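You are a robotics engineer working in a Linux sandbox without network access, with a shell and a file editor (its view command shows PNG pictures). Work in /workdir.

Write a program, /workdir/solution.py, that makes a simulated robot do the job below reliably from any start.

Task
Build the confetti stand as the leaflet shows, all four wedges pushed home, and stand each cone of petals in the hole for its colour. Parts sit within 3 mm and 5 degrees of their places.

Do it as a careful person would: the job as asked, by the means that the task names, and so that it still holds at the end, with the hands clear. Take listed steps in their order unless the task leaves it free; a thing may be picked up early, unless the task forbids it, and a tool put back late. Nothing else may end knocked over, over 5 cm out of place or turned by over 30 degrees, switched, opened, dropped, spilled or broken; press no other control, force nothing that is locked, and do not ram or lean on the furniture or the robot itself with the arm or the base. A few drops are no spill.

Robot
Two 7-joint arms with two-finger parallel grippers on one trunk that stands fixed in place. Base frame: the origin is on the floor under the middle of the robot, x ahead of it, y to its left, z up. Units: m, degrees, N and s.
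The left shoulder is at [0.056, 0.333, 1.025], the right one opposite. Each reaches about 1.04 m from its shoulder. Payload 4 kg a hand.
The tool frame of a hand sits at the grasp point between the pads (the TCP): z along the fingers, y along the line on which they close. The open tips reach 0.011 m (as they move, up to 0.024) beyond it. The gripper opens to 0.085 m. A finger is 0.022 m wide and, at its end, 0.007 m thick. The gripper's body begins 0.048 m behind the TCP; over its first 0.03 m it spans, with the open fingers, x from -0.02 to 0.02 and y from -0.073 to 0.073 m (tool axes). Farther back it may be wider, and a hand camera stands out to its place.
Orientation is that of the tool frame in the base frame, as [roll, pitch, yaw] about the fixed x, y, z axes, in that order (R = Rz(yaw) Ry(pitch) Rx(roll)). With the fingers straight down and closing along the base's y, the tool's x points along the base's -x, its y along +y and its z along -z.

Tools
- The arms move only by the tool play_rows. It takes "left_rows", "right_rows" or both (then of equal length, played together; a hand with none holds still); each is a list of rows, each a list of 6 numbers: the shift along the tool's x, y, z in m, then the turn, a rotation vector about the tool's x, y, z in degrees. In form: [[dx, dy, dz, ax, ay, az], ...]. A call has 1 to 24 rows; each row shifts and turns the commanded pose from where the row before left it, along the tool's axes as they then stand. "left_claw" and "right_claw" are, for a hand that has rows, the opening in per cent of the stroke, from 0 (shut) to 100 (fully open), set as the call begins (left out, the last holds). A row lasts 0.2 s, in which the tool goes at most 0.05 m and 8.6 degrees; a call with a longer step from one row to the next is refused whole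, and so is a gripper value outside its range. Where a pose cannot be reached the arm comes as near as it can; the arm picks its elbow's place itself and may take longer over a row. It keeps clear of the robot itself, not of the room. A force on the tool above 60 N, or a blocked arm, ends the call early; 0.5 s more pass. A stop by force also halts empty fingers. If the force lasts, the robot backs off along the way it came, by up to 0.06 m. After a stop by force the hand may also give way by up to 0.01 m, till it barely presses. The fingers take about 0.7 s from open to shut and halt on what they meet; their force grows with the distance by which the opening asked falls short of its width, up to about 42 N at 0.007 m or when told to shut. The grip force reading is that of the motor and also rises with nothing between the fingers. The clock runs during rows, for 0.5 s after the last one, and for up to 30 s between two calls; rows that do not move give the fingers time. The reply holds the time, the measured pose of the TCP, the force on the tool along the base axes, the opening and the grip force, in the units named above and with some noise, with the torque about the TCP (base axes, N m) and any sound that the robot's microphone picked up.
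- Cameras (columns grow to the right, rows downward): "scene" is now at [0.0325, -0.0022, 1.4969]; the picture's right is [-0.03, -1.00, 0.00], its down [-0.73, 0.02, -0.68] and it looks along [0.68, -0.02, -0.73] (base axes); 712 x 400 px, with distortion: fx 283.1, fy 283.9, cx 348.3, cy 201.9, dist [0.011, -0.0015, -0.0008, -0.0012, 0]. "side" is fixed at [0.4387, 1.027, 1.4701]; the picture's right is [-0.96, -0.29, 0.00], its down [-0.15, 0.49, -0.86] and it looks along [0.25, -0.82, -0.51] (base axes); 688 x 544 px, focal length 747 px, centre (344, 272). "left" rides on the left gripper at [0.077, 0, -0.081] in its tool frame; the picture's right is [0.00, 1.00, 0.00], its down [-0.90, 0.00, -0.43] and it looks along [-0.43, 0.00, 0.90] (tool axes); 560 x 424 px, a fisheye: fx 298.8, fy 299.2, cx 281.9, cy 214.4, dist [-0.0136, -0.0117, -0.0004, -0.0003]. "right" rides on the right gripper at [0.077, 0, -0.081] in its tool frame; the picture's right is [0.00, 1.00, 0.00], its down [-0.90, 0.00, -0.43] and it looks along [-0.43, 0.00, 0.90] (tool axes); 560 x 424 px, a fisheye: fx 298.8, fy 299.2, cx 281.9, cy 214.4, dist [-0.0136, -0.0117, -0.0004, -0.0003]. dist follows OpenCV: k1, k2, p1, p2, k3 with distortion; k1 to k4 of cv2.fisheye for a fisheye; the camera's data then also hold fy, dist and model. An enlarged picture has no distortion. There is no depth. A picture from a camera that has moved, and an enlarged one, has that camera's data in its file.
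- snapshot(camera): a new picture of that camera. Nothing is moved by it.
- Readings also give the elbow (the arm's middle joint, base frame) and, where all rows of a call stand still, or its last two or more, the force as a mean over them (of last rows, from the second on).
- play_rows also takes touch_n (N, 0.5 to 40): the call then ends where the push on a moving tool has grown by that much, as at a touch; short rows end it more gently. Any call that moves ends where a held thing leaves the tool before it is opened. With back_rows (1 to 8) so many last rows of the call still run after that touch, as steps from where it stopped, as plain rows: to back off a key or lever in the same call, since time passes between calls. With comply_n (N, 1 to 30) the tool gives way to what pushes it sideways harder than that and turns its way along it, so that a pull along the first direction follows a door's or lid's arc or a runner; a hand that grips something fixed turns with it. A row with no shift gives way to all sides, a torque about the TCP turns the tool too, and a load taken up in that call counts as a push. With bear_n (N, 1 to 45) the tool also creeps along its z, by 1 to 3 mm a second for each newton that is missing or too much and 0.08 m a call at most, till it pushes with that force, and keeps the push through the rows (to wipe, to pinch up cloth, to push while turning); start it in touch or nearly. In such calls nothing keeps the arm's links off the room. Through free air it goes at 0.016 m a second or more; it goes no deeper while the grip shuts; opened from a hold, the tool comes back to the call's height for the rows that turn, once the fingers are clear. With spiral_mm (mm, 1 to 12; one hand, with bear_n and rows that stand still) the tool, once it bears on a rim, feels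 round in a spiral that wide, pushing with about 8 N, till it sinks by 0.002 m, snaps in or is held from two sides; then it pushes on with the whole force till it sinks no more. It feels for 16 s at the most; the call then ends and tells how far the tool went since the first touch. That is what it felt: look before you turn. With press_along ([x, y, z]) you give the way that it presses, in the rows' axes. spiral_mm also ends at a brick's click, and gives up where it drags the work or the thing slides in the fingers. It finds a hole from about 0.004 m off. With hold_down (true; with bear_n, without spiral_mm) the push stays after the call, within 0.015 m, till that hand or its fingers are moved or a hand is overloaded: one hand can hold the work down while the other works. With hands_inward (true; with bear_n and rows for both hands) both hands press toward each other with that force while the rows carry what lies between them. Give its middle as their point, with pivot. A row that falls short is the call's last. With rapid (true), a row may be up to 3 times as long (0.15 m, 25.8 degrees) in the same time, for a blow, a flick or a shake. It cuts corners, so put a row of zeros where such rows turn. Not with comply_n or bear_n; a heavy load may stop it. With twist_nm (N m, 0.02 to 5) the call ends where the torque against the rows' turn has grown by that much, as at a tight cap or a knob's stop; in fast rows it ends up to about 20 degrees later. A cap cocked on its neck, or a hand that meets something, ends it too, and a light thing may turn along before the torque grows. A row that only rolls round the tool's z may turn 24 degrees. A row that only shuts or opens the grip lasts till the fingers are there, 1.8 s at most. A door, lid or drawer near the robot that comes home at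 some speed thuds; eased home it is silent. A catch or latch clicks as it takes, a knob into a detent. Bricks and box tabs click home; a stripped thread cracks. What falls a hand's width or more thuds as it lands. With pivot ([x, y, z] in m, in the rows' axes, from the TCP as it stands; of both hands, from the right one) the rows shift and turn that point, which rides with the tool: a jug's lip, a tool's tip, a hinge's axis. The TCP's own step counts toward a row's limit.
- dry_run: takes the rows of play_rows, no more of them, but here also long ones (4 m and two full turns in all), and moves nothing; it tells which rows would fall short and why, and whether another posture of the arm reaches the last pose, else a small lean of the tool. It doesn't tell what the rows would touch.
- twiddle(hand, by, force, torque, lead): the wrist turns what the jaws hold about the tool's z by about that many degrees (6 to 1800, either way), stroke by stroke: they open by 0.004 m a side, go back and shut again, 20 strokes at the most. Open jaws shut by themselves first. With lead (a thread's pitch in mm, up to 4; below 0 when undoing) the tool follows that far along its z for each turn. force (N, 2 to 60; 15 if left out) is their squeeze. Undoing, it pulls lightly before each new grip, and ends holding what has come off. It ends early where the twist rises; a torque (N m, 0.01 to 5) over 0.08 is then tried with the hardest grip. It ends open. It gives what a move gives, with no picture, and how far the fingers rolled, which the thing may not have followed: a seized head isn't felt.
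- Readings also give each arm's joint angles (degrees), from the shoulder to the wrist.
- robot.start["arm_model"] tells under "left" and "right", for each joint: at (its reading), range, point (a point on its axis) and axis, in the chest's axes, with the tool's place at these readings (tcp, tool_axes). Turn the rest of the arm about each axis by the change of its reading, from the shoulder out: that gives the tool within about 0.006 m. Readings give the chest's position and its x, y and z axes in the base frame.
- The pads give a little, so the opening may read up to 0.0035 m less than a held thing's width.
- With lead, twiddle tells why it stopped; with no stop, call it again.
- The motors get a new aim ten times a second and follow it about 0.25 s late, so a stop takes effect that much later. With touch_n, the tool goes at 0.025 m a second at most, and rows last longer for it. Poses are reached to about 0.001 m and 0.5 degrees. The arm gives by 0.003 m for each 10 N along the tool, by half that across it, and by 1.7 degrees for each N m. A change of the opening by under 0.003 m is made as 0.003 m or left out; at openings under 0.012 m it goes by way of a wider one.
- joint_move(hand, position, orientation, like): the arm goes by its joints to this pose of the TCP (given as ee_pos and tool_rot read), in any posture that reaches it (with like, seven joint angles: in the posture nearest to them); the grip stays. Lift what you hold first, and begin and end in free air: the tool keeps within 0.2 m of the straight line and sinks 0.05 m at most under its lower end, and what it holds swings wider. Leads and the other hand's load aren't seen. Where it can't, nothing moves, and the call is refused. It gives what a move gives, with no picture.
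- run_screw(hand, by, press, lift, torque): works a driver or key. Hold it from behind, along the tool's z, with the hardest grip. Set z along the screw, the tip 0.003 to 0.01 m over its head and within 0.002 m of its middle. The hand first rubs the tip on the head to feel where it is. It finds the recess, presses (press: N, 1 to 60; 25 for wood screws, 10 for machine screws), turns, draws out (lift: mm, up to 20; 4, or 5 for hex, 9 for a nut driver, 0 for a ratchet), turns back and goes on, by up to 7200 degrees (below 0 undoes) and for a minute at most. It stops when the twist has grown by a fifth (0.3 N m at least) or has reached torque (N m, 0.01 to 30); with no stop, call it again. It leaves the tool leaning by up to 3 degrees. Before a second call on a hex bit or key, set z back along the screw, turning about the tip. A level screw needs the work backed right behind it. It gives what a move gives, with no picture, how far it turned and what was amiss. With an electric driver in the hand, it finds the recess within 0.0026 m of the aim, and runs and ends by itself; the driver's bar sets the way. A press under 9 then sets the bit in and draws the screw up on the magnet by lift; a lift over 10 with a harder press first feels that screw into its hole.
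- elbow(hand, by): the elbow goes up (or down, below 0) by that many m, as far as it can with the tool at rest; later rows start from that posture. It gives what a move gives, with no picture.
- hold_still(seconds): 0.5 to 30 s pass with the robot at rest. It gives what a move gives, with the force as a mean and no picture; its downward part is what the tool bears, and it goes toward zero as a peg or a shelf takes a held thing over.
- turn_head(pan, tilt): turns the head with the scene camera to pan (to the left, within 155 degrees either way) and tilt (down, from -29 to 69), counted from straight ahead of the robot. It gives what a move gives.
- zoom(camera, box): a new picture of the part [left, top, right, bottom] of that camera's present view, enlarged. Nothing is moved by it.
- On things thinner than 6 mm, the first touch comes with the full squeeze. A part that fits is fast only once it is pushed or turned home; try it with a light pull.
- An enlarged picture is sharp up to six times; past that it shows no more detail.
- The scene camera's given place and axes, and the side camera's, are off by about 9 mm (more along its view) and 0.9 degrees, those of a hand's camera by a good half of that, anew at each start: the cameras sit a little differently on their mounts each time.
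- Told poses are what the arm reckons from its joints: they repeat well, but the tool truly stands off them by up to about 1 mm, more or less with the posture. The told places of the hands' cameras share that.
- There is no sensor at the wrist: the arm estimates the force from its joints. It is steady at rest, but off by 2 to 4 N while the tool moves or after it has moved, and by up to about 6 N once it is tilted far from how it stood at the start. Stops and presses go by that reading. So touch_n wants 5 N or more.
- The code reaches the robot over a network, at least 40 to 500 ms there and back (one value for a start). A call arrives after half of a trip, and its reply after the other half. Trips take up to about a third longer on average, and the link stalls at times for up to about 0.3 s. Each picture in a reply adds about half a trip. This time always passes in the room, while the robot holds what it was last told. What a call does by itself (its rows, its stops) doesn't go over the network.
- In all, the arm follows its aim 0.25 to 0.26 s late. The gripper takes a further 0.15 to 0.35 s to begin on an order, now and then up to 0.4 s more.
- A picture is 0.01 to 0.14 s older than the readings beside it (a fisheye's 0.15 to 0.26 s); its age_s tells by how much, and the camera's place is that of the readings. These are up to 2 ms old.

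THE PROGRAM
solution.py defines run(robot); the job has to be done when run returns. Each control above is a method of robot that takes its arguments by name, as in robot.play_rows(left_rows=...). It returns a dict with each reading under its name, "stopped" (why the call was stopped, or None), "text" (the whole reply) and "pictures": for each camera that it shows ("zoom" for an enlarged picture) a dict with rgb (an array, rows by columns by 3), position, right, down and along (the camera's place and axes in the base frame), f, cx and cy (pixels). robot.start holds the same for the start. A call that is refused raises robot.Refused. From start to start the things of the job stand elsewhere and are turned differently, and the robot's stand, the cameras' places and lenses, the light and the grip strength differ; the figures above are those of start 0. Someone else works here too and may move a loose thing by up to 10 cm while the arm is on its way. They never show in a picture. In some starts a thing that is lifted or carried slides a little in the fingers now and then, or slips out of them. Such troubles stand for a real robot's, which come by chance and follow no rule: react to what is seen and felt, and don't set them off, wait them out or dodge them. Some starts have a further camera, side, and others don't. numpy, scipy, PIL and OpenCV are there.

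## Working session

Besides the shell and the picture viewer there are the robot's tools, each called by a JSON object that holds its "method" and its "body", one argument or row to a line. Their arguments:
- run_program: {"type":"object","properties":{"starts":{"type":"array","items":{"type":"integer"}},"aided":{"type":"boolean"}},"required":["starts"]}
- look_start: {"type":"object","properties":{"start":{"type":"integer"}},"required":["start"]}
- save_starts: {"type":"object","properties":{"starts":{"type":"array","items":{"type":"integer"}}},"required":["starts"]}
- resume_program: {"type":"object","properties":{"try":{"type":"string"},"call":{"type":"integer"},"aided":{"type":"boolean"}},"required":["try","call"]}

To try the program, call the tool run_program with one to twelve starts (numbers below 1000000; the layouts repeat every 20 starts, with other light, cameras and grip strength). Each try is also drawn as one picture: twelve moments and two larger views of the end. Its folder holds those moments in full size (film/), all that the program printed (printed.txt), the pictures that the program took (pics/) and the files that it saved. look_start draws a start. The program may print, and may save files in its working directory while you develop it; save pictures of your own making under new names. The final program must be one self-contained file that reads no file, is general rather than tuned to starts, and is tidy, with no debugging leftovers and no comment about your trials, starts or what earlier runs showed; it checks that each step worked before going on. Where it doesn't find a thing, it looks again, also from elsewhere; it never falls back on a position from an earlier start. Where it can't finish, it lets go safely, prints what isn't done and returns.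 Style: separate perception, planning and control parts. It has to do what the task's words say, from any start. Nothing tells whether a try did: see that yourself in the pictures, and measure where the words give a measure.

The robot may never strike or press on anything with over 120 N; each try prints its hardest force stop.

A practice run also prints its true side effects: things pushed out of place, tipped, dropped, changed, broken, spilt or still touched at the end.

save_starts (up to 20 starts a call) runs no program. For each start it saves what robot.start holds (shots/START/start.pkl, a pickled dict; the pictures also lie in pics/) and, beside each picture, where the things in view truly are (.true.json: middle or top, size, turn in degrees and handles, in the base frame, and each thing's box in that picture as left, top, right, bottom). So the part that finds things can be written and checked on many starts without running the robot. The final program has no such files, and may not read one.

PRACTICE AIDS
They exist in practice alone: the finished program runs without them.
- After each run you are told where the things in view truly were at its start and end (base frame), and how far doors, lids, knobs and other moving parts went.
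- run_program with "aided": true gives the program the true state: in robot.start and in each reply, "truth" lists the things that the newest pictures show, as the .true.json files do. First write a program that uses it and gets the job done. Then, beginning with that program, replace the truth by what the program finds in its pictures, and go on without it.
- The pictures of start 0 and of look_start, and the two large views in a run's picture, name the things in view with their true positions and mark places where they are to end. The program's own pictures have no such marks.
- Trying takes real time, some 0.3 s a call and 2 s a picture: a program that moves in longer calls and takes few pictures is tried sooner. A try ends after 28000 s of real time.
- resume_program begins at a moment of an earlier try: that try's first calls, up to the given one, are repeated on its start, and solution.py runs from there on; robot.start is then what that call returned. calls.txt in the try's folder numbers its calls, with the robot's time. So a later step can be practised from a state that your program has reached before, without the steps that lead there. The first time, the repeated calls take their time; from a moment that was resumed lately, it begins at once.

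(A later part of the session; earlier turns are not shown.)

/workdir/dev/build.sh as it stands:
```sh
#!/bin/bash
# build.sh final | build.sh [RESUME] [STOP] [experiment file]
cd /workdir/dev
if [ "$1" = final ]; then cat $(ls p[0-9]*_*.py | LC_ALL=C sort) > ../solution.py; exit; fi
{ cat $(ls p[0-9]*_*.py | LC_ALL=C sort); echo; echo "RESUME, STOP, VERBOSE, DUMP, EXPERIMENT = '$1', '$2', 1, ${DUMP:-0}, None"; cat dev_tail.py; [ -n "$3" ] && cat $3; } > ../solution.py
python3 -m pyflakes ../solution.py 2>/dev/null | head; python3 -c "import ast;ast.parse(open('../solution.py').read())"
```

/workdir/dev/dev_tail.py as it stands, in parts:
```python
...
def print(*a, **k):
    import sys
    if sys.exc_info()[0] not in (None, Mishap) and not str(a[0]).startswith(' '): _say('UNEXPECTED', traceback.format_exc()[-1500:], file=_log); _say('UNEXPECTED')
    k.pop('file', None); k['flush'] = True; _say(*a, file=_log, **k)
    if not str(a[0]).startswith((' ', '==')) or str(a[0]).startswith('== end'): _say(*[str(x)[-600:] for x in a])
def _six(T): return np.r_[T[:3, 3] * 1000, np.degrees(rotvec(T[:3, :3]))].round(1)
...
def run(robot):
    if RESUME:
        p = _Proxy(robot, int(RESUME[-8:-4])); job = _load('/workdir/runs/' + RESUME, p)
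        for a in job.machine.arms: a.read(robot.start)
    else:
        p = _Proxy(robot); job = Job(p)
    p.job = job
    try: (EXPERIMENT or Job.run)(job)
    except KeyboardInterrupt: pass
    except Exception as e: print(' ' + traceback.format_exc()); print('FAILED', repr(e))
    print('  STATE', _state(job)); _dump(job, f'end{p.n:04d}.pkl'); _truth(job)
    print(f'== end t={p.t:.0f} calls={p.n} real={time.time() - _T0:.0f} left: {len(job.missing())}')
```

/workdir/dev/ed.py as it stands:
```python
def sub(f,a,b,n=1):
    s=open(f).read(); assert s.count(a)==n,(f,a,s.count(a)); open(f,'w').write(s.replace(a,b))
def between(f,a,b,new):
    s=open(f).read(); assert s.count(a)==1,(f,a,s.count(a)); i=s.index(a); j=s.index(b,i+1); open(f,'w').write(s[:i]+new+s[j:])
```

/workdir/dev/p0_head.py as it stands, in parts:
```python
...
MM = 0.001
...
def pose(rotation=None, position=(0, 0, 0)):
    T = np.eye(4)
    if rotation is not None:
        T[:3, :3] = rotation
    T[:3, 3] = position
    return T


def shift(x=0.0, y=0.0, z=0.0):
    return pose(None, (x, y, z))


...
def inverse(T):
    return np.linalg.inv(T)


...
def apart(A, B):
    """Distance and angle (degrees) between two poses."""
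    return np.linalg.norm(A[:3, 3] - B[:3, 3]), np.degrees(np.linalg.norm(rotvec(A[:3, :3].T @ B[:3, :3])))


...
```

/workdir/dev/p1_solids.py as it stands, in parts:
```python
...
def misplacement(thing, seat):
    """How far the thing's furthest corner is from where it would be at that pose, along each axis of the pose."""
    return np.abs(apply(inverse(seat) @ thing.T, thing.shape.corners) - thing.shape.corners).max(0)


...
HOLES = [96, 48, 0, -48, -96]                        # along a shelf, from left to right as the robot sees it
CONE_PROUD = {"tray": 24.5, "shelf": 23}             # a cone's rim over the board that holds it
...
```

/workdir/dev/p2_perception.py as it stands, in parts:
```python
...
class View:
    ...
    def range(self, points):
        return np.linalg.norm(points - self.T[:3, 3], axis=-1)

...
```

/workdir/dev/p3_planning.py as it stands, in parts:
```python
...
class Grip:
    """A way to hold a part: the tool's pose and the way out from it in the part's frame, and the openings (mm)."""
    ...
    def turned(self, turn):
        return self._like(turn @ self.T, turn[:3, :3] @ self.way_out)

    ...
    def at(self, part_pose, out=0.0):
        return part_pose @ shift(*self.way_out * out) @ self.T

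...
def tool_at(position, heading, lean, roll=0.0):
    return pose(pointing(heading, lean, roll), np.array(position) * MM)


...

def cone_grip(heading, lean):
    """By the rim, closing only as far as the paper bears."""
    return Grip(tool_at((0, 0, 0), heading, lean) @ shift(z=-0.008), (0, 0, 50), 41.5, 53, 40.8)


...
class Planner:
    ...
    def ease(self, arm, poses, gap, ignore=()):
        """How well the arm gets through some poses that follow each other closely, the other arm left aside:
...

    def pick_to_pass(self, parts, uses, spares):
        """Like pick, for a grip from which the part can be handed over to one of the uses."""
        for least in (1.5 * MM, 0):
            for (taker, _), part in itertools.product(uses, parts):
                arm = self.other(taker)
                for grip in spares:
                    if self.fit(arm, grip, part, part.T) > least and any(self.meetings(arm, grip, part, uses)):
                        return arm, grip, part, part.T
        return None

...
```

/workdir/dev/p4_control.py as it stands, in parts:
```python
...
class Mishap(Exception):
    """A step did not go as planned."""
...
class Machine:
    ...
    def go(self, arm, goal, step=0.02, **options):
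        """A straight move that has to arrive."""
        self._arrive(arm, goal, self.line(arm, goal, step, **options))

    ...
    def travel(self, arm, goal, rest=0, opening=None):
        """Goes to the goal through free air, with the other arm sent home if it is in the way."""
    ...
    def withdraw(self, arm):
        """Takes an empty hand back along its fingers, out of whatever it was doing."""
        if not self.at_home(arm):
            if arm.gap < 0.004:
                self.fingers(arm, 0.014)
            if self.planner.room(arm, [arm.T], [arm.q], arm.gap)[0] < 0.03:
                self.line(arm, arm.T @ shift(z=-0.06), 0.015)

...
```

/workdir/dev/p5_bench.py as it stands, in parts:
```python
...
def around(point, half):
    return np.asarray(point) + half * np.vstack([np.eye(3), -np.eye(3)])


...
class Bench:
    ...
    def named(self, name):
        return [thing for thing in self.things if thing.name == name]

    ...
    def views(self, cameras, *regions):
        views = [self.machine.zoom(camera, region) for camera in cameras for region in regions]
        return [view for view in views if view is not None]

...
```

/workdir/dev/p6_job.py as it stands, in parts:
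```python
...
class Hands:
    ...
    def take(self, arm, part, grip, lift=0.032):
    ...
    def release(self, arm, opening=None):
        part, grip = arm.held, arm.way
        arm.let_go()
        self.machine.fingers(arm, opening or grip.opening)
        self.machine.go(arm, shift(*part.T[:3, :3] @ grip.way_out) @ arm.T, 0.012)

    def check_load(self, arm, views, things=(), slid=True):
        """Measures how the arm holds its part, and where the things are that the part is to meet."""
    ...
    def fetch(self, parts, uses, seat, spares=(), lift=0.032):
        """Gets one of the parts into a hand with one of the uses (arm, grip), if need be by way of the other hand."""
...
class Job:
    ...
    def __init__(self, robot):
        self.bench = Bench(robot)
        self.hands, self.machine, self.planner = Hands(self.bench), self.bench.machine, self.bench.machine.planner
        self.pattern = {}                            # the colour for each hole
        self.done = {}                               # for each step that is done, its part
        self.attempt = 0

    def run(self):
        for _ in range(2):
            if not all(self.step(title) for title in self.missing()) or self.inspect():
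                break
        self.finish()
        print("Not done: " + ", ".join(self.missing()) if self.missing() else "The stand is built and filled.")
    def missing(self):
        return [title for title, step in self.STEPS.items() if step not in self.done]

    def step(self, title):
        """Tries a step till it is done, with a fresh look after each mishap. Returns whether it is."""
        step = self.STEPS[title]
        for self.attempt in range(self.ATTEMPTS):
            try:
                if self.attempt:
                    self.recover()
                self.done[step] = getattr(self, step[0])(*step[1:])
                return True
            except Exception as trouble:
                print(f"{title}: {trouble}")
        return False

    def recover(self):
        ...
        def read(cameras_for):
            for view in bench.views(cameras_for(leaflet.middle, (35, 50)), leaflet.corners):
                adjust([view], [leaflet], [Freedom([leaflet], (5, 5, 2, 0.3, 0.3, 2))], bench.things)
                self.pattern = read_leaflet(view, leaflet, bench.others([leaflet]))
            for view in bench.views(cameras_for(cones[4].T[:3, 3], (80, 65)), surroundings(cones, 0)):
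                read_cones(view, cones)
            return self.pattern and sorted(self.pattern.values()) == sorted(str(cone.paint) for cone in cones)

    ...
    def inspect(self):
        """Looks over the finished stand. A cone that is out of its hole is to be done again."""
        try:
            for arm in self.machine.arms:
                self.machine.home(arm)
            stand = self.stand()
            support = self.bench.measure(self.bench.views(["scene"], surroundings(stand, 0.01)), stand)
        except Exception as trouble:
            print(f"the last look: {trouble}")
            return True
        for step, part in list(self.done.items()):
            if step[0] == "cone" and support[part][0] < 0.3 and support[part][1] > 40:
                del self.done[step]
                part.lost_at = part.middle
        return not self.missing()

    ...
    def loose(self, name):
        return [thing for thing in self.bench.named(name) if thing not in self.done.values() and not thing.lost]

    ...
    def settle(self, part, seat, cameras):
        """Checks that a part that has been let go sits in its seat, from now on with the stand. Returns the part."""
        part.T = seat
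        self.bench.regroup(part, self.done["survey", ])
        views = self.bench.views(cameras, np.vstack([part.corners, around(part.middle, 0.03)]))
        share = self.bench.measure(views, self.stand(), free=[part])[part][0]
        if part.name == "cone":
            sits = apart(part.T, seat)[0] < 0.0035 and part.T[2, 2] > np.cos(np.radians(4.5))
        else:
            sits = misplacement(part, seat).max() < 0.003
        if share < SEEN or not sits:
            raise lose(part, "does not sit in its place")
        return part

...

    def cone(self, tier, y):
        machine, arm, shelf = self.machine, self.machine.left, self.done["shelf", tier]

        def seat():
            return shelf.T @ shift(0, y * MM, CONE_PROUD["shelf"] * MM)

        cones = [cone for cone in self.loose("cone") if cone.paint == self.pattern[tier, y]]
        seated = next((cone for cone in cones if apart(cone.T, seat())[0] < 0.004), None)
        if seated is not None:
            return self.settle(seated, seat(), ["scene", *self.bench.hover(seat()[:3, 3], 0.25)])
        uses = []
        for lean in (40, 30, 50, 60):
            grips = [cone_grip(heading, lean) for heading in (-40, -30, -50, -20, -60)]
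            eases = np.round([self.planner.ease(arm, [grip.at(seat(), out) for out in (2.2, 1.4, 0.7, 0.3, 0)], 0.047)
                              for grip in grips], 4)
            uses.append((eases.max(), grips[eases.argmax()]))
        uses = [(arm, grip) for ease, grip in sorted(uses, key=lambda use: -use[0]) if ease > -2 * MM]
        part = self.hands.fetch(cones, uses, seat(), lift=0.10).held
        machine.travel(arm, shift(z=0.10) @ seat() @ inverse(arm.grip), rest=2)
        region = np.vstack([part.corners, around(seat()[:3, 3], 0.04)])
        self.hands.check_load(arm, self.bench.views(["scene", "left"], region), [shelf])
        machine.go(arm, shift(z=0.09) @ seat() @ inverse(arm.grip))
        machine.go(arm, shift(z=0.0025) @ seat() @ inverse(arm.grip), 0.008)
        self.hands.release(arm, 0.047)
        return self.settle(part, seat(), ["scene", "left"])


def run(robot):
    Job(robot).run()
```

```bash
cd /workdir; dev/lg 027_start33 | head -70 | cut -c1-220
```

```text
grip (np.float64(0.0008719744713034934), 5)
 #541 t=994 l n=7 {'claw': 62.4} p=[765.7 -46.5 936.] F=[-0.5 0.4 -0.3] gap=53.2/0.0 q=[26 58 13 40 150 -60 -147] 
 MEASURE #543 ['s', 'l'] base:0.90/254 side:0.81/105 side:0.90/174 rail:0.99/432 shelf:0.78/274[-0.3 0.1 0.3 -0.1 -0. -0.1] shelf:0.67/387[-0.6 0.3 0.6 -0.1 0.1 -0.1] wedge:1.00/13 wedge:0.9
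 #544 t=998 l n=3 p=[765.3 -47.3 918.3] F=[1.6 -1.3 1.] gap=53.2/0.1 q=[26 59 13 40 149 -60 -146] 
 #545 t=1000 l n=9 {'touch_n': 10} p=[766.1 -48.1 913.4] F=[-0.9 -1.7 -1.3] gap=53.2/0.2 q=[27 59 14 42 148 -58 -145] STOP6: touch
 #546 t=1002 l n=8 {'touch_n': 10} p=[762.7 -47. 886.7] F=[-0.4 -2. 0.3] gap=53.2/0.0 q=[27 60 14 44 148 -55 -144] 
 #547 t=1003 l n=1 {'claw': 48.0} p=[762.6 -47.1 886.7] F=[-0.7 -0.8 0.3] gap=41.7/0.7 q=[28 60 14 45 148 -55 -144] 
 #548 t=1004 l n=1 p=[762.6 -47.1 886.6] F=[-0.7 -0.8 0.2] gap=41.7/0.6 q=[28 60 14 45 148 -55 -144] 
 #549 t=1005 l n=1 p=[762.6 -47. 886.6] F=[-0.6 -0.8 0.2] gap=41.7/1.1 q=[27 60 14 45 148 -55 -144] 
 #550 t=1006 l n=1 p=[762.6 -47.1 886.6] F=[-0.7 -0.8 0.2] gap=41.7/0.9 q=[28 60 14 45 148 -55 -144] 
 #551 t=1008 l n=4 p=[762.4 -47.1 902.8] F=[-0.2 -0.7 -0.3] gap=41.7/1.0 q=[28 59 15 43 148 -57 -145] 
 #552 t=1009 l n=6 p=[759.8 -48.3 903.4] F=[-0.7 -2.3 1.5] gap=41.7/0.6 q=[30 56 16 51 148 -49 -143] 
 MEASURE #554 ['s', 'l'] cone:0.99/154[0.5 -0. 0.7 -0.1 0.1 0.1] shelf:0.68/401[1.3 -0.1 -0.1 0.1 0.1 0.2]
 #555 t=1012 l n=1 p=[761.1 -47.8 900.2] F=[-0.7 -1.3 0.8] gap=41.7/0.7 q=[30 56 16 51 148 -49 -143] 
 #556 t=1013 l n=4 p=[760. -48.1 886.4] F=[-1.5 0.6 1.5] gap=41.7/0.7 q=[31 57 15 53 149 -46 -144] 
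 #557 t=1014 l n=1 {'claw': 55.3} p=[759.9 -48.1 886.6] F=[-1.7 0.6 1.5] gap=47.3/0.1 q=[31 57 15 53 149 -46 -144] 
 #558 t=1016 l n=6 p=[759.9 -47.8 936.2] F=[-1.5 0.5 -1.4] gap=47.3/0.1 q=[32 55 20 48 147 -53 -145] 
 MEASURE #560 ['s', 'l'] base:0.85/209[-1.2 -0.4 0.1 0. -0. -0.3] side:0.85/143[-0.2 -0.2 0.1 -0.1 0. -0.4] side:0.88/168[-1.3 -0.3 0.1 0. 0. -0.2] rail:0.99/419[-0.9 0.1 0.3 -0.1 0. -0.3] s
trial h=0.5 e=0 before [-0.6 0. 0.3 0.1 -0.3] after [-0.5 -0.1 0.2 0.7 -0.5] tilt 0.9
 #561 t=1020 l n=4 {'claw': 62.4} p=[761. -49.9 936.5] F=[-1. -0.4 0.4] gap=53.2/0.0 q=[32 55 20 47 147 -54 -144] 
 MEASURE #563 ['s', 'l'] base:0.90/240 side:0.84/103 side:0.90/176 rail:0.99/485 shelf:0.82/271 shelf:0.68/393 wedge:0.46/13 wedge:0.94/179 wedge:0.87/59 wedge:0.96/69
 #564 t=1023 l n=3 p=[760.4 -50.4 916.2] F=[-0.7 -2.6 -0.1] gap=53.2/0.1 q=[32 56 19 50 146 -51 -143] 
 #565 t=1026 l n=9 {'touch_n': 10} p=[761.1 -50.7 890.3] F=[-1.5 -0.4 3.6] gap=53.5/0.8 q=[32 57 19 52 145 -48 -141] 
trial the fingers met something on the way to the cone
 #566 t=1028 l n=6 p=[739.8 -28.9 939.2] F=[-1.7 -0.5 0.3] gap=53.2/0.0 q=[32 50 19 57 147 -50 -141] 
 #567 t=1032 l n=18 p=[911.7 244. 1354.4] F=[0. -2. 0.] gap=53.2/0.0 q=[-5 35 -18 58 106 0 -82] 
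 #568 t=1036 l n=17 p=[541. 459.5 1068.6] F=[0.8 -1.1 2.2] gap=53.2/0.1 q=[-48 21 -44 85 13 65 5] 
 #569 t=1039 joint l n=0 p=[539.9 460.1 1070.5] F=[0. -1.2 -1.1] gap=53.2/0.0 q=[-17 16 2 86 -6 65 20] 
 REFIND carrier True (2s)
 REFIND base True (6s)
 REFIND rack True (4s)
 REFIND holder True (2s)
 REFIND tray True (2s)
 REFIND leaflet True (2s)
 #577 t=1055 r n=15 p=[652.1 -51.2 1088.4] F=[-0.1 1.7 -1.1] gap=24.1/0.0 q=[36 33 11 58 5 68 -28] 
 FALLEN 1 cone 0.74 [764.5 -52.9 879.9 1.1 -0.4 13.8] ['scene', 'right'] (0s)
 misplacement cone [0.62 0.92 30.35] [-0.6 -0.9 29.8 1. -0.6 0.]
 SEEK cone True (7s)
 misplacement cone [4.89 4.7 1.33] [1.1 -0.9 -1.2 0.3 0.1 9.7]
 RECOVERED cone[764.6 -52.8 879.8 1. -0.5 14.1] moved 2
 #582 t=1060 r n=12 p=[539.7 -460.5 1070.1] F=[1.8 2.1 -0.4] gap=24.1/0.1 q=[-6 15 17 87 -11 65 25] 
 #583 t=1064 l n=18 {'claw': 62.4} p=[763.5 -50.6 935.6] F=[-2. -1.6 -0.1] gap=53.2/0.1 q=[24 54 -8 48 5 48 6] 
 MEASURE #585 ['s', 'l'] cone:0.94/294[0. 0.1 0. -0. -0. -0.3]
 #586 t=1066 l n=3 p=[761.4 -51.3 916.4] F=[-2.1 0. -0.6] gap=53.2/0.0 q=[24 55 -9 51 4 45 8] 
 #587 t=1069 l n=9 {'touch_n': 10} p=[761.9 -51.2 893.3] F=[-3.6 -0.9 8.7] gap=54.0/2.3 q=[23 56 -9 53 4 41 8] 
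trial the fingers met something on the way to the cone
 #588 t=1070 l n=6 p=[737.1 -33.4 938.8] F=[-2.4 -0.5 0.1] gap=53.2/0.0 q=[22 49 -9 59 4 43 8] 
 #589 t=1074 l n=15 p=[539.8 459.8 1071.9] F=[-1.4 0.1 1.] gap=53.2/0.0 q=[-18 15 1 86 -6 65 20] 
 REFIND carrier True (2s)
 REFIND base True (6s)
 REFIND rack True (4s)
 REFIND holder True (2s)
 REFIND tray True (2s)
 REFIND leaflet True (2s)
 #597 t=1090 r n=15 p=[653.6 -52. 1089.] F=[-0.3 1.1 0.3] gap=24.1/0.1 q=[36 33 11 57 5 69 -28] 
 FALLEN 2 cone 0.76 [764.7 -52.7 879.6 0.9 0. 4.3] ['scene', 'right'] (0s)
 misplacement cone [0.24 1. 29.72] [-0.2 -1. 29.2 1. -0.2 -0.]
 SEEK cone True (6s)
 misplacement cone [4.25 4.34 0.61] [0.3 -0.4 -0.5 0. 0.2 -10.]
 RECOVERED
 #602 t=1095 r n=12 p=[539.4 -460.6 1069.3] F=[0.7 2.8 0.9] gap=24.1/0.0 q=[-6 16 17 86 -11 65 25] 
 #603 t=1099 l n=18 {'claw': 62.4} p=[763.1 -50.7 933.] F=[-2.6 -0.9 0.9] gap=53.2/0.1 q=[20 56 -14 45 2 52 21] 
 #604 t=1100 l n=3 p=[761.9 -51.5 936.5] F=[-0.8 -0.4 -0.6] gap=53.2/0.0 q=[20 56 -13 46 2 51 20] 
 MEASURE #606 ['s', 'l'] cone:0.94/293
 #607 t=1102 l n=3 p=[762. -50.7 917.3] F=[-1.4 1.3 -0.3] gap=53.2/0.1 q=[20 57 -13 48 2 48 21] 
 #608 t=1105 l n=9 {'touch_n': 10} p=[762.9 -50. 890.8] F=[-2. -0.2 4.9] gap=53.5/1.0 q=[20 58 -14 50 2 44 21] 
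trial the fingers met something on the way to the cone
 #609 t=1107 l n=6 p=[741.4 -28.7 939.8] F=[-2.4 1. -1.6] gap=53.2/0.1 q=[18 51 -14 55 2 46 21] 
 #610 t=1110 l n=14 p=[541.8 459.7 1072.7] F=[-1.7 0. 0.3] gap=53.2/0.0 q=[-18 16 0 85 -5 65 20] 
 REFIND carrier True (1s)
```

```bash
cd /workdir/dev; python3 - <<'E'
from ed import *
sub('p3_planning.py','''def cone_grip(heading, lean):
    """By the rim, closing only as far as the paper bears."""
    return Grip(tool_at((0, 0, 0), heading, lean) @ shift(z=-0.008), (0, 0, 50), 41.5, 53, 40.8)''','''def cone_grip(heading, lean, opening=53):
    """By the rim, closing only as far as the paper bears."""
    return Grip(tool_at((0, 0, 0), heading, lean) @ shift(z=-0.008), (0, 0, 50), 41.5, opening, 40.8)''')
E
cat > x_seat.py <<'E'
def EXPERIMENT(job):
    machine, arm, hands, bench = job.machine, job.machine.left, job.hands, job.bench
    rnd = np.random.default_rng(1)
    for t in bench.named('cone'): t.lost_at = None
    shelf = job.done['shelf', 'lower']
    y = HOLES[::-1][1]
    seat = lambda: shelf.T @ shift(0, y * MM, CONE_PROUD["shelf"] * MM)
    part = min(bench.named('cone'), key=lambda c: apart(c.T, seat())[0])
    for l in (40, 30, 50, 60): print('  ease', l, [round(1000 * job.planner.ease(arm, [cone_grip(h, l).at(seat(), out) for out in (2.2, 1.4, 0.7, 0.3, 0)], 0.047, [part]), 1) for h in (-40, -30, -50, -20, -60, -10, 0)])
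    print('  was', _six(inverse(seat()) @ arm.T), [(h, l) for l in (40, 30, 50, 60) for h in (-40, -30, -50, -20, -60) if apart(cone_grip(h, l).at(seat()), arm.T)[1] < 5])
    h, l = min(((h, l) for l in (40, 30, 50, 60) for h in (-40, -30, -50, -20, -60)), key=lambda a: apart(cone_grip(*a).at(seat()), arm.T)[1])
    grip = cone_grip(h, l, 48)
    fails = 0
    for trial, (h, e) in enumerate([(h, e) for e in ((1.5, 0), (0, 0), (-1.5, 0), (0, 1.5), (2.5, 0), (0, -1.5), (1, 1)) for h in (2.5, 6, 10, 15)]):
        off = np.array([*e, 0]) * MM
        try:
            hands.take(arm, part, grip.turned(inverse(part.T) @ pose(seat()[:3, :3], part.T[:3, 3])), 0.016)
            region = np.vstack([part.corners, around(seat()[:3, 3], 0.04)])
            machine.go(arm, shift(z=0.016) @ seat() @ inverse(arm.grip), 0.008, rest=2)
            hands.check_load(arm, bench.views(["scene", "left"], region), [shelf])
            machine.go(arm, shift(*off) @ shift(z=h * MM) @ seat() @ inverse(arm.grip), 0.005, rest=1)
            before = _six(inverse(seat()) @ part.T)
            hands.release(arm, 0.047)
            try: job.settle(part, seat(), ["scene", "left"])
            except Mishap: part.lost_at = None
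            after = _six(inverse(seat()) @ part.T)
            print(f'trial h={h} e={e} before {before[:5]} after {after[:5]} tilt {np.hypot(after[3], after[4]):.1f}')
        except Mishap as m:
            print('trial', m); fails += 1
            if fails > 2: return
            machine.withdraw(arm); part.lost_at = None
E
DUMP=0 ./build.sh 026_start33/rc0540.pkl "" x_seat.py
```

```text
(no output)
```

{"method": "resume_program", "body": {
  "try": "026_start33",
  "call": 540
}}

```text
start 33: the program ran to its end; ended at 1714 s after 604 calls; force stops 0; side effects: none; picture: runs/028_start33/film.png
truly, at the start (base frame, m): stand base middle [0.796, -0.002, 0.751], turned -86.0 degrees; stand side middle [0.729, -0.223, 0.845], turned -92.0 degrees; stand side middle [0.726, -0.283, 0.845], turned -92.0 degrees; front rail middle [0.717, -0.388, 0.761], turned 10.0 degrees; sign board middle [0.726, -0.437, 0.772], turned 10.0 degrees; cone shelf middle [0.536, 0.016, 0.758], turned -93.0 degrees; locking wedge middle [0.527, -0.237, 0.747], turned 66.0 degrees; locking wedge middle [0.511, -0.335, 0.747], turned -82.0 degrees; cone shelf middle [0.622, 0.011, 0.758], turned -93.0 degrees; locking wedge middle [0.573, -0.243, 0.747], turned 104.0 degrees; locking wedge middle [0.6, -0.311, 0.747], turned -84.0 degrees; confetti cone middle [0.66, 0.424, 0.802], turned -75.0 degrees; confetti cone middle [0.748, 0.373, 0.802], turned -25.0 degrees; confetti cone middle [0.59, 0.406, 0.802], turned 25.0 degrees; confetti cone middle [0.696, 0.285, 0.802], turned 75.0 degrees; confetti cone middle [0.817, 0.391, 0.802], turned 125.0 degrees
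truly, at the end (base frame, m): stand base middle [0.796, -0.002, 0.751], turned -86.0 degrees; stand side middle [0.784, 0.132, 0.847], turned -86.0 degrees; stand side middle [0.804, -0.137, 0.847], turned -86.0 degrees; front rail middle [0.717, -0.008, 0.787], turned 94.0 degrees; sign board middle [0.872, 0.004, 0.947], turned 94.0 degrees; cone shelf middle [0.825, 0.0, 0.892], turned -86.0 degrees; locking wedge middle [0.75, 0.132, 0.864], turned 94.0 degrees; locking wedge middle [0.77, -0.141, 0.864], turned -86.0 degrees; cone shelf middle [0.76, -0.004, 0.852], turned -86.0 degrees; locking wedge middle [0.816, 0.137, 0.904], turned 94.0 degrees; locking wedge middle [0.835, -0.136, 0.904], turned -84.0 degrees; confetti cone middle [0.823, 0.048, 0.865], turned -78.0 degrees; confetti cone middle [0.748, 0.373, 0.802], turned -24.0 degrees; confetti cone middle [0.832, -0.095, 0.864], turned 27.0 degrees; confetti cone middle [0.764, -0.053, 0.825], turned 72.0 degrees; confetti cone middle [0.817, 0.391, 0.802], turned 125.0 degrees
 -0.5  1.6] tilt 1.7
trial h=15 e=(1.5, 0) before [ 0.5 -0.1 14.4 -0.   0.1] after [-0.   0.3 -0.3 -0.4  0.7] tilt 0.8
trial h=2.5 e=(0, 0) before [-0.2 -0.   2.5  0.1 -0.2] after [ 0.8  0.5 -0.  -0.8  3.2] tilt 3.3
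trial h=6 e=(0, 0) before [ 0.3 -0.5  6.9  0.  -0.1] after [-0.5  0.5 -0.3 -0.7 -0.5] tilt 0.9
trial h=10 e=(0, 0) before [ 0.1  0.4 10.4 -0.2 -0.2] after [-0.5  0.2 -0.3 -0.1 -0.6] tilt 0.6
trial h=15 e=(0, 0) before [-0.3 -0.7 15.5  0.3 -0. ] after [-0.5  0.6 -0.2 -1.2 -0.3] tilt 1.2
trial h=2.5 e=(-1.5, 0) before [-1.5 -0.   2.5 -0.  -0.1] after [-0.5  0.2 -0.3  0.1 -0.5] tilt 0.5
trial h=6 e=(-1.5, 0) before [-1.5  0.6  6.2  0.   0.1] after [-0.8  0.3 -0.3 -0.3 -1.1] tilt 1.1
trial h=10 e=(-1.5, 0) before [-0.8 -0.  10.2  0.1 -0.2] after [-0.6  0.2 -0.3 -0.  -0.8] tilt 0.8
trial h=15 e=(-1.5, 0) before [-1.5 -0.5 14.7  0.1  0.1] after [-0.2  0.5 -0.3 -0.8  0.3] tilt 0.9
trial h=2.5 e=(0, 1.5) before [0.2 1.7 2.4 0.  0. ] after [-0.7  0.5 -0.3 -0.9 -1.1] tilt 1.4
trial h=6 e=(0, 1.5) before [-0.7  1.5  6.1  0.1  0. ] after [-0.4  0.2 -0.3  0.1 -0.1] tilt 0.1
trial h=10 e=(0, 1.5) before [ 0.3  1.6 10.1 -0.3  0.1] after [-0.5  0.  -0.4  0.2 -0.7] tilt 0.7
trial h=15 e=(0, 1.5) before [-0.3  1.5 14.4  0.1  0.2] after [-0.2  0.2 -0.3 -0.   0.5] tilt 0.5
trial h=2.5 e=(2.5, 0) before [ 2.1 -0.   1.6 -0.2  0.1] after [ 0.9 -0.2 -0.2  1.1  3.4] tilt 3.6
trial h=6 e=(2.5, 0) before [ 2.  -0.2  6.1 -0.4  0.1] after [ 1.1 -0.1 -0.4  0.8  3.8] tilt 3.9
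trial h=10 e=(2.5, 0) before [ 2.3 -0.7 10.  -0.1 -0.4] after [ 0.8  0.2 -0.3  0.1  3.1] tilt 3.1
trial h=15 e=(2.5, 0) before [ 2.7  0.  14.9 -0.3 -0.3] after [ 0.6  0.3 -0.3 -0.3  2.7] tilt 2.7
trial h=2.5 e=(0, -1.5) before [-0.  -1.1  2.7 -0.3  0. ] after [-0.  -0.3 -0.4  1.5  1. ] tilt 1.8
trial h=6 e=(0, -1.5) before [-0.4 -1.3  5.2 -0.2 -0.2] after [-0.3  0.1 -0.5  0.4  0.2] tilt 0.4
trial h=10 e=(0, -1.5) before [ 0.1 -1.3  9.5 -0.2 -0.1] after [-0.5  0.6 -0.4 -1.1 -0.3] tilt 1.1
trial h=15 e=(0, -1.5) before [-0.  -1.8 14.  -0.1  0.4] after [-0.6  0.9 -0.1 -1.8 -0.8] tilt 2.0
trial h=2.5 e=(1, 1) before [ 0.4  0.5  1.5 -0.2  0.3] after [-0.2  0.2 -0.4  0.   0.5] tilt 0.5
trial h=6 e=(1, 1) before [ 1.1  1.2  6.2 -0.3  0.1] after [ 0.5  0.7 -0.4 -1.4  2.5] tilt 2.9
trial h=10 e=(1, 1) before [ 0.4  1.8  9.9 -0.2  0.4] after [ 0.3  0.9 -0.3 -1.9  1.9] tilt 2.7
trial h=15 e=(1, 1) before [ 1.  -0.  14.9 -0.1  0.2] after [ 0.   0.6 -0.3 -1.1  0.9] tilt 1.4
== end t=1714 calls=1144 real=915 left: 4
```

```bash
cd /workdir/dev; grep -n "def cone_grip" -A3 p3_planning.py; cat ed.py; cat p2b_finding.py
```

```text
226:def cone_grip(heading, lean, opening=53):
227-    """By the rim, closing only as far as the paper bears."""
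228-    return Grip(tool_at((0, 0, 0), heading, lean) @ shift(z=-0.008), (0, 0, 50), 41.5, opening, 40.8)
229-
def sub(f,a,b,n=1):
    s=open(f).read(); assert s.count(a)==n,(f,a,s.count(a)); open(f,'w').write(s.replace(a,b))
def between(f,a,b,new):
    s=open(f).read(); assert s.count(a)==1,(f,a,s.count(a)); i=s.index(a); j=s.index(b,i+1); open(f,'w').write(s[:i]+new+s[j:])


# ======================================================================================
# Perception: finding the things
# ======================================================================================

ON_TABLE = (20, 20, 0, 0, 0, 8)                      # spreads for Freedom
ANYHOW = (20, 20, 20, 15, 15, 15)
ARM_ERROR = (0.6, 0.6, 0.6, 0.07, 0.07, 0.07)
TABLE_AREA = np.array(list(itertools.product((0.47, 1.0), (-0.6, 0.6), (TABLE, TABLE + 0.12))))
TABLE_SPOTS = [(x, y) for x in (0.64, 0.94) for y in (-0.45, -0.15, 0.15, 0.45)]


def move_all(things, move):
    for thing in things:
        thing.T = move @ thing.T


def overall(support):
    """The share of all edge points in sight that lie on an edge."""
    return sum(share * count for share, count in support.values()) / (sum(count for _, count in support.values()) + 20)


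def sliding(things, spread):
    """The freedom of things that stand together to move about the middle of the first, in level axes."""
    frame = Thing("frame", None, shift(*things[0].middle))
    return Freedom([frame, *things], spread, frame)


def locate(views, things, spots, span, turn, tolerance, scenery=(), spread=ON_TABLE):
    """Moves things that stand together to where the views show them, if the first is within span of one of the spots.

    Returns the share of their edges that the views bear out there.
    """
    frames, middle, found = [thing.T for thing in things], things[0].middle, []

    def put(move):
        for thing, T in zip(things, frames):
            thing.T = move @ T

    for spot in spots:
        to_spot = shift(*(np.asarray(spot)[:2] - middle[:2]))
        put(to_spot)
        centre = shift(*things[0].middle)
        found += [(score, move @ to_spot) for score, move in search(views, things, centre, span, turn, tolerance, scenery)]
    tried = []
    for _, move in sorted(found, key=lambda entry: -entry[0]):
        gaps = [apart(move @ frames[0], other @ frames[0]) for _, other in tried]
        if len(tried) < 4 and all(distance > 2.5 * tolerance or angle > 25 for distance, angle in gaps):
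            put(move)
            centre, size = shift(*things[0].middle), things[0].shape.radius
            move_all(things, search(views, things, centre, 2.1 * tolerance, np.degrees(1.6 * tolerance / size),
                                    0.3 * tolerance, scenery)[0][1])
            support = adjust(views, things, [sliding(things, spread)], scenery,
                             np.array([0.6, 0.4, 0.25, 0.15]) * tolerance / MM)
            tried.append((overall(support), things[0].T @ inverse(frames[0])))
    share, move = max(tried, key=lambda entry: entry[0])
    put(move)
    return share


def calibrate(views, groups, scenery):
    """Finds how each camera sits on its mount from views of the same groups of things, which it places as well.

    The first group serves as the landmark. Returns the mounts and the share of edges of the group that fits worst.
    """
    things, landmark = [thing for group in groups for thing in group], groups[0]
    for view in views:
        view.T = view.told
    stations = [Freedom([view], (15, 15, 15, 1.2, 1.2, 1.2)) for view in views]
    for view, station in zip(views, stations):
        for span, turn, tolerance in ((0.042, 3, 0.006), (0.008, 1.5, 0.002)):
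            move = search([view], landmark, shift(*landmark[0].T[:3, 3]), span, turn, tolerance, scenery)[0][1]
            station.move(inverse(view.T) @ inverse(move) @ view.T)
        adjust([view], landmark, [station], scenery, (7, 5, 3.5, 2.5, 1.5))
    for group in groups[1:]:
        locate(views, group, [group[0].middle], 0.04, 3, 0.006, scenery=[t for t in scenery if t not in group])
    adjust(views, things, [*stations, *(Freedom(group, (5, 5, 0, 0, 0, 1), group[0]) for group in groups[1:])],
           scenery, (5, 3.5, 2.5, 1.5))
    for view, station in zip(views, stations):
        station.expect(np.array(ARM_ERROR) / (20 if view.camera == "scene" else 1))
    mounts = {view.camera: np.eye(4) for view in views}
    for _ in range(2):
        cameras = {camera: Freedom([view for view in views if view.camera == camera], (10, 10, 10, 1, 1, 1))
                   for camera in mounts}
        places = [Freedom(group, (30, 30, 0, 0, 0, 3), group[0]) for group in groups]
        play = [Freedom([thing], (0.4, 0.4, 0.1, 0, 0, 0.15)) for group in groups for thing in group[1:]]
        support = adjust(views, things, [*cameras.values(), *stations, *places, *play], scenery, (2.5, 1.5, 0.8))
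        mounts = {camera: mounts[camera] @ freedom.moved for camera, freedom in cameras.items()}
        for view in views:
            view.T = view.told @ mounts[view.camera]
        stations = [Freedom([view], ARM_ERROR) for view in views if view.camera != "scene"]
    return mounts, min(overall({thing: support[thing] for thing in group}) for group in groups)


def locate_fallen(views, thing, starts, spot, span, turn, tolerance, scenery, spread, enough=1.0):
    """Like locate for one thing that may lie in any of the ways that the starting poses give, till a share is enough.

    The best finds are gone over again more finely, also upside down, since the boards then look nearly the same.
    """
    flip = shift(*thing.shape.middle) @ pose(rot_y(180)) @ shift(*-thing.shape.middle)
    tried = []

    def judge(reaches):
        support = adjust(views, [thing], [sliding([thing], spread)], scenery, reaches)
        skin = apply(thing.T, thing.shape.skin())
        inside = max(np.mean(distances(skin, other) < MM) for other in scenery if other.name in RESTS)
        possible = inside < 0.4 and skin[:, 2].min() > TABLE - 0.003 and likeness(views, thing, scenery) > 0.55
        tried.append((overall(support) * possible, thing.T))
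        tried.sort(key=lambda entry: -entry[0])

    for thing.T in starts:
        locate(views, [thing], [spot], span, turn, tolerance, scenery, spread)
        judge((1.5 * tolerance / MM, 2.5, 1.5, 0.8))
        if tried[0][0] > enough:
            break
    for thing.T in [T @ half for _, T in tried[:3] for half in (np.eye(4), flip)] if tolerance > 0.002 else ():
        move_all([thing], search(views, [thing], shift(*thing.middle), 0.036, 1.5, 0.0015, scenery)[0][1])
        judge((2.5, 1.5, 0.8))
    share, thing.T = tried[0]
    return share


def wedge_spots(view, scenery):
    """Where the view shows red-brown patches of a wedge's size, the likeliest first, each on the top that bears it."""
    colours = np.log(cv2.GaussianBlur(view.rgb.astype(np.float32), (0, 0), 0.8) + 12)
    redness = colours @ np.float32((1, -1.5, 0.5))
    table, known = np.zeros((2, *redness.shape), np.uint8)
    cv2.fillConvexPoly(table, cv2.convexHull(view.project(TABLE_AREA).round().astype(np.int32)), 1)
    for thing in scenery:
        if thing.name in ("wedge", "cone", "leaflet"):
            cv2.fillConvexPoly(known, cv2.convexHull(view.project(thing.corners).round().astype(np.int32)), 1)
    patches = (redness > np.median(redness[table > 0]) + 0.17) & (table > known)
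    _, _, sizes, middles = cv2.connectedComponentsWithStats(cv2.morphologyEx(patches.astype(np.uint8), cv2.MORPH_OPEN,
                                                                             np.ones((2, 2))))
    found, eye = [], view.T[:3, 3]
    for area, ray in zip(sizes[1:, cv2.CC_STAT_AREA], view.rays(middles[1:])):
        heights = np.arange(TABLE + 0.15, TABLE, -MM)
        points = eye + ray * ((heights + 0.007 - eye[2]) / min(ray[2], -0.1))[:, None]
        below = np.min([distances(points - (0, 0, 0.0075), thing) for thing in scenery], 0) < 0
        spot = points[np.argmax(below) if below.any() else -1]
        oddness = abs(np.log(area * (view.range(spot) / view.f / MM) ** 2 / 400))
        if oddness < 1.6 and view.shows(spot[None])[0]:
            found.append((oddness, spot))
    return [spot for _, spot in sorted(found, key=lambda entry: entry[0])]


def face_sign(views, sign, scenery):
    """Turns the sign's model so that its front is the lettered face. Returns whether a view showed a face well."""
    for view in views:
        facing = unit(apply(inverse(sign.T), view.T[:3, 3]) - SIGN.middle)[0]
        line = apply(sign.T, [np.array([3 * np.sign(facing), y, z]) * MM for z in (24, 30) for y in range(-96, 96, 2)])
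        seen = view.shows(line) & ~np.any([thing.shape.hides(thing.T, line, view.T[:3, 3]) for thing in scenery], 0)
        seen = seen[1:] & seen[:-1]
        if abs(facing) > 0.2 and seen.sum() > 80:
            jumps = np.abs(np.diff(np.log(view.sample(view.project(line)[None])[0].sum(1) + 30)))[seen]
            if (np.mean(jumps > 0.15) > 0.1) != (facing < 0):
                sign.T = sign.T @ HALF_TURN
            return True
    return False


def mean_colour(view, T, radius, scenery):
    """The colour of a disc in the xy plane of T, or None where the view doesn't show it."""
    disc = apply(T, [(*point, 0) for share in (0.3, 0.65, 1) for point in circle(0, 0, radius * share, 16)])
    if not view.shows(disc).all() or any(thing.shape.hides(thing.T, disc, view.T[:3, 3]).any() for thing in scenery):
        return None
    return view.sample(view.project(disc)[None])[0].mean(0)


def sort_colours(colours):
    """Names each colour red, pink or white by how pale it is among the others; None if they don't fall into three."""
    if any(colour is None for colour in colours):
        return None
    paleness = np.array([colour[1] / colour[0] for colour in colours])
    ordered = np.sort(paleness)
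    gaps = np.diff(ordered)
    widest = np.argsort(-gaps)
    if gaps[widest[1]] < 1.5 * gaps[widest[2]]:
        return None
    return [("red", "pink", "white")[np.sum(value > ordered[widest[:2]])] for value in paleness]


def read_leaflet(view, leaflet, scenery):
    """The colour that the leaflet's view from above gives for each hole, by (tier, y)."""
    holes = [(tier, y) for tier in TIERS for y in HOLES]
    spots = [np.r_[PLAN_MIDDLE + PLAN_SCALE * np.array([-y, TIERS[tier][0]]), 1] * MM for tier, y in holes]
    names = sort_colours([mean_colour(view, leaflet.T @ pose(SHEET_AXES.T) @ shift(*spot), 0.005, scenery)
                          for spot in spots])
    return names and dict(zip(holes, names))


def read_cones(view, cones):
    """Notes the colour of each cone, if the view tells them apart."""
    for cone, name in zip(cones, sort_colours([mean_colour(view, cone.T, 0.012, []) for cone in cones]) or ()):
        cone.paint = name
```

```bash
cd /workdir/dev; python3 - <<'E'
from ed import *
between('p6_job.py','    def cone(self, tier, y):','\n\ndef run(robot):','''    def cone(self, tier, y):
        """Stands a cone of the right colour in the hole, and lifts and sets it again as long as it leans."""
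        arm, shelf = self.machine.left, self.done["shelf", tier]

        def seat():
            return shelf.T @ shift(0, y * MM, CONE_PROUD["shelf"] * MM)

        cones = [cone for cone in self.loose("cone") if cone.paint == self.pattern[tier, y]]
        part = next((cone for cone in cones if apart(cone.T, seat())[0] < 0.008), None)
        slants = self.planner.cone_slants(arm, seat(), [part])
        for lean in (3.0, 3.5, 4.0, 4.5):
            if part is None:
                part = self.hands.fetch(cones, [(arm, cone_grip(*slant)) for slant in slants], seat(), lift=0.10).held
                self.machine.travel(arm, shift(z=0.10) @ seat() @ inverse(arm.grip), rest=2)
                self.sight_cone(arm, seat, shelf, 0.09)
            else:
                upright = inverse(part.T) @ pose(seat()[:3, :3], part.T[:3, 3])
                self.hands.take(arm, part, cone_grip(*slants[0], opening=48).turned(upright), 0.016)
            self.machine.go(arm, shift(z=0.016) @ seat() @ inverse(arm.grip), 0.008, rest=2)
            self.sight_cone(arm, seat, shelf, 0.008)
            self.hands.release(arm, 0.047)
            if self.settle(part, seat(), ["scene", arm.name]).T[2, 2] > np.cos(np.radians(lean)):
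                return part
        raise Mishap("the cone leans")

    def sight_cone(self, arm, seat, shelf, height):
        """Looks at the held cone and its hole, and brings it to that height straight over its seat."""
        region = np.vstack([arm.held.corners, around(seat()[:3, 3], 0.04)])
        self.hands.check_load(arm, self.bench.views(["scene", arm.name], region), [shelf])
        self.machine.go(arm, shift(z=height) @ seat() @ inverse(arm.grip), 0.005, rest=1)
''')
sub('p6_job.py','''        if part.name == "cone":
            sits = apart(part.T, seat)[0] < 0.0035 and part.T[2, 2] > np.cos(np.radians(4.5))
        else:
            sits = misplacement(part, seat).max() < 0.003
''','''        sits = apart(part.T, seat)[0] < 0.005 if part.name == "cone" else misplacement(part, seat).max() < 0.003
''')
sub('p3_planning.py','''    def pick_to_pass(self''','''    def cone_slants(self, arm, seat, ignore):
        """The headings and leans of the hand with which it can stand a cone in that seat, the roomiest first."""
        def ease(slant):
            way = [cone_grip(*slant).at(seat, out) for out in (2.2, 1.4, 0.7, 0.3, 0)]
            return round(self.ease(arm, way, 0.047, ignore), 4)

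        slants = [max(((heading, lean) for heading in (-40, -30, -50, -20, -60)), key=ease) for lean in (40, 30, 50, 60)]
        return [slant for slant in sorted(slants, key=lambda slant: -ease(slant)) if ease(slant) > -2 * MM]

    def pick_to_pass(self''')
sub('p6_job.py','''        self.attempt = 0

    def run(self):
        for _ in range(2):
            if not all(self.step(title) for title in self.missing()) or self.inspect():
                break
''','''        self.attempt, self.upset = 0, False

    def run(self):
        """Takes the steps in order; only a cone may be left for a second round."""
        for _ in range(2):
            if not all(self.step(title) or self.STEPS[title][0] == "cone" for title in self.missing()) or self.inspect():
                break
''')
sub('p6_job.py','''                if self.attempt:
                    self.recover()
                self.done[step] = getattr(self, step[0])(*step[1:])
                return True
            except Exception as trouble:
''','''                if self.upset:
                    self.recover()
                self.done[step], self.upset = getattr(self, step[0])(*step[1:]), False
                return True
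            except Exception as trouble:
                self.upset = True
''')
sub('p6_job.py','''                del self.done[step]
                part.lost_at = part.middle
''','''                del self.done[step]
                part.lost_at, self.upset = part.middle, True
''')
sub('dev_tail.py',"        for a in job.machine.arms: a.read(robot.start)\n","        for a in job.machine.arms: a.read(robot.start)\n        job.upset = getattr(job, 'upset', False)\n")
E
sed -n '/^def search/,/^def /p' p2_perception.py; sed -n '/^class Thing/,/^def /p' p1_solids.py; sed -n 280,310p p1_solids.py; grep -n "def likeness" -A22 p2_perception.py; grep -n "def explain" -A28 p2_perception.py
```

```text
def search(views, things, frame, span, turn, tolerance, scenery=()):
    """Tries the things all over the xy plane of a frame and turned about its z, as far as span (m) and turn (degrees).

    Returns the best moves with their scores, the best first.
    """
    line = np.linspace(-span, span, 2 * round(span / tolerance) + 1)
    offsets = np.array([(x, y, 0) for x in line for y in line]) @ frame[:3, :3].T
    radius = max(np.linalg.norm(thing.corners - frame[:3, 3], axis=1).max() for thing in things)
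    found = []
    for angle in np.linspace(-turn, turn, 2 * round(np.radians(turn) * radius / (1.6 * tolerance)) + 1):
        move = frame @ pose(rot_z(angle)) @ inverse(frame)
        turned = [Thing(thing.name, thing.shape, move @ thing.T) for thing in things]
        total, count = np.zeros(len(offsets)), 0
        for view in views:
            blur = max(1, round(0.7 * tolerance * view.f / view.range(frame[:3, 3])))
            for thing in turned:
                points, _, runs = visible_edges(view, thing, [*turned, *scenery], max(30, 240 // len(things)))
                total += view.agreement(view.project(apply(thing.T, points) + offsets[:, None]), runs, blur)
                count += len(points)
        best = np.argmax(total)
        found.append((total[best] / (count + 20), pose(None, offsets[best]) @ move))
    return sorted(found, key=lambda entry: -entry[0])


def matches_alone(view, things, scenery, span):
class Thing:
    """A body somewhere in the room."""

    def __init__(self, name, shape, T):
        self.name, self.shape, self.T = name, shape, T
        self.paint = PAINT_OF.get(name)
        self.origin = None                           # where a hand last took it from
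        self.lost_at = None                          # while it is lost: the spot to look around

    @property
    def middle(self):
        return apply(self.T, self.shape.middle)

    @property
    def corners(self):
        return apply(self.T, self.shape.corners)

    @property
    def up(self):
        """Which of its own axes points up."""
        k = np.argmax(np.abs(self.T[2, :3]))
        return tuple(int(np.sign(self.T[2, k]) * (i == k)) for i in range(3))

    @property
    def laid(self):
        """Its pose if it sank level onto the table."""
        turn = tipping(self.T[:3, :3] @ self.up) @ self.T[:3, :3]
        lowest = (self.shape.corners @ turn[2]).min()
        return pose(turn, (*(self.middle - turn @ self.shape.middle)[:2], TABLE - lowest))

    @property
    def lost(self):
        return self.lost_at is not None


def misplacement(thing, seat):
HUES = {"white": ((0.06, -0.1), 0.17), "wood": ((0.2, -0.39), 0.22), "green": ((-0.32, -0.32), 0.27),
        "brown": ((0.36, -0.3), 0.27), "pink": ((0.48, 0.05), 0.27), "red": ((1.1, 0.15), 0.5)}
PAINT_OF = {"side": "wood", "rail": "white", "shelf": "white", "sign": "green", "wedge": "brown"}

# The axes that may point up when a part has fallen: it lies, or leans on something.
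UPRIGHT = (0, 0, 1)
RESTS = {
    "side": [(0, -1, 0), (0, 1, 0), UPRIGHT, *((0, way, up) for up in (0.3, 0.8, 2.5) for way in (1, -1))],
    "rail": [(1, 0, 0), (1, 0, 0.5), (1, 0, -0.5), (0.6, 0, 1)],
    "sign": [(1, 0, 0), (1, 0, 0.5), (1, 0, -0.5), (0.6, 0, 1)],
    "shelf": [UPRIGHT, (0.4, 0, 1)],
    "wedge": [UPRIGHT, (1, 0, 0), (-1, 0, 0), (0, 1, 0), (0, 0, -1)],
    "cone": [(1, 0, 0.175)],
}

# The turns in its own frame that leave a part as it is.
HALF_TURN = pose(rot_z(180))
SHELF_FLIP = pose(rot_y(180), (0, 0, -SHELF_THICKNESS * MM))
SYMMETRIES = {
    "side": [np.eye(4)],
    "rail": [np.eye(4), HALF_TURN],
    "sign": [np.eye(4)],
    "shelf": [np.eye(4), HALF_TURN, SHELF_FLIP, SHELF_FLIP @ HALF_TURN],
    "cone": [pose(rot_z(angle)) for angle in range(0, 360, 15)],
}


def fingertip(gap):
    """How far the fingers reach beyond the TCP at that opening."""
    return np.sqrt(0.0575 ** 2 - (gap / 2 - 0.0057) ** 2) - 0.0335

123:def likeness(views, thing, scenery):
124-    """The share of the thing's faces, just inside their edges, that the views show in its paint."""
125-    shape, found = thing.shape, [False]
126-    normals = np.vstack([shape.face_a[:500], shape.face_b[:500]])
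127-    points = np.vstack([shape.points[:500] - 2.2 * MM * inward[:500] for inward in (shape.face_b, shape.face_a)])
128-    points, normals = apply(thing.T, points), normals @ thing.T[:3, :3].T
129-    for view in views:
130-        eye = view.T[:3, 3]
131-        seen = view.shows(points) & (np.sum(unit(eye - points) * normals, 1) > 0.35)
132-        for other in [thing, *scenery]:
133-            seen &= ~other.shape.hides(other.T, points + 2.5 * MM * normals, eye)
134-        found += list(painted(view.sample(view.project(points)[None])[0], thing.paint)[seen])
135-    return np.mean(found)
136-
137-
138-class Match:
139-    """The edges that a view shows within some reach of a thing's model, each as a plane through the camera."""
140-
141-    def __init__(self, view, thing, scenery, reach):
142-        self.view, self.thing = view, thing
143-        self.points, pixels, runs = visible_edges(view, thing, scenery, 400)
144-        self.count = len(self.points)
145-        if not self.count:
67:    def explain(self, things, paint=None):
68-        """Keeps the edges of these things out of later searches, and with a paint all that don't border on it."""
69-        if paint is not None:
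70-            patches = painted(cv2.GaussianBlur(self.rgb.astype(np.float32), (0, 0), 0.8), paint).astype(np.uint8)
71-            self.explained |= 1 - cv2.dilate(cv2.erode(patches, np.ones((2, 2))), np.ones((9, 9)))
72-        for thing in things:
73-            radius = max(2, round(1.3 * MM * self.f / self.range(thing.middle)))
74-            for pixel in visible_edges(self, thing, things, 4000)[1].round().astype(int).tolist():
75-                cv2.circle(self.explained, pixel, radius, 1, -1)
76-        self.cache = {}
77-
78-    def nearness(self, tolerance):
79-        """By direction, row and column: the nearness to an edge that runs that way, less what chance gives."""
80-        if ("nearness", tolerance) not in self.cache:
81-            image = cv2.GaussianBlur(np.log(self.rgb.astype(np.float32) + 25), (0, 0), 1.0) * 1000
82-            dx, dy = cv2.Sobel(image, -1, 1, 0), cv2.Sobel(image, -1, 0, 1)
83-            strongest = np.argmax(dx ** 2 + dy ** 2, 2)[..., None]
84-            dx, dy = (np.take_along_axis(d, strongest, 2)[..., 0] for d in (dx, dy))
85-            floor = max(160.0, 2.5 * np.median(np.hypot(dx, dy)))
86-            edges = cv2.Canny(dx.astype(np.int16), dy.astype(np.int16), floor, 1.8 * floor, L2gradient=True) > 0
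87-            edges &= self.explained == 0
88-            turns = np.arctan2(dx, -dy) / np.pi * self.DIRECTIONS
89-            maps = []
90-            for k in range(self.DIRECTIONS):
91-                alike = np.abs((turns - k + self.DIRECTIONS / 2) % self.DIRECTIONS - self.DIRECTIONS / 2) < 0.9
92-                distance = cv2.distanceTransform((~(edges & alike)).astype(np.uint8), cv2.DIST_L2, 3)
93-                near = np.exp(-0.5 * np.minimum(distance / tolerance, 10) ** 2)
94-                maps.append(near - 0.8 * cv2.blur(near, (12 * tolerance,) * 2))
95-            self.cache["nearness", tolerance] = np.pad(maps, ((0, 0), (1, 1), (1, 1)))
```

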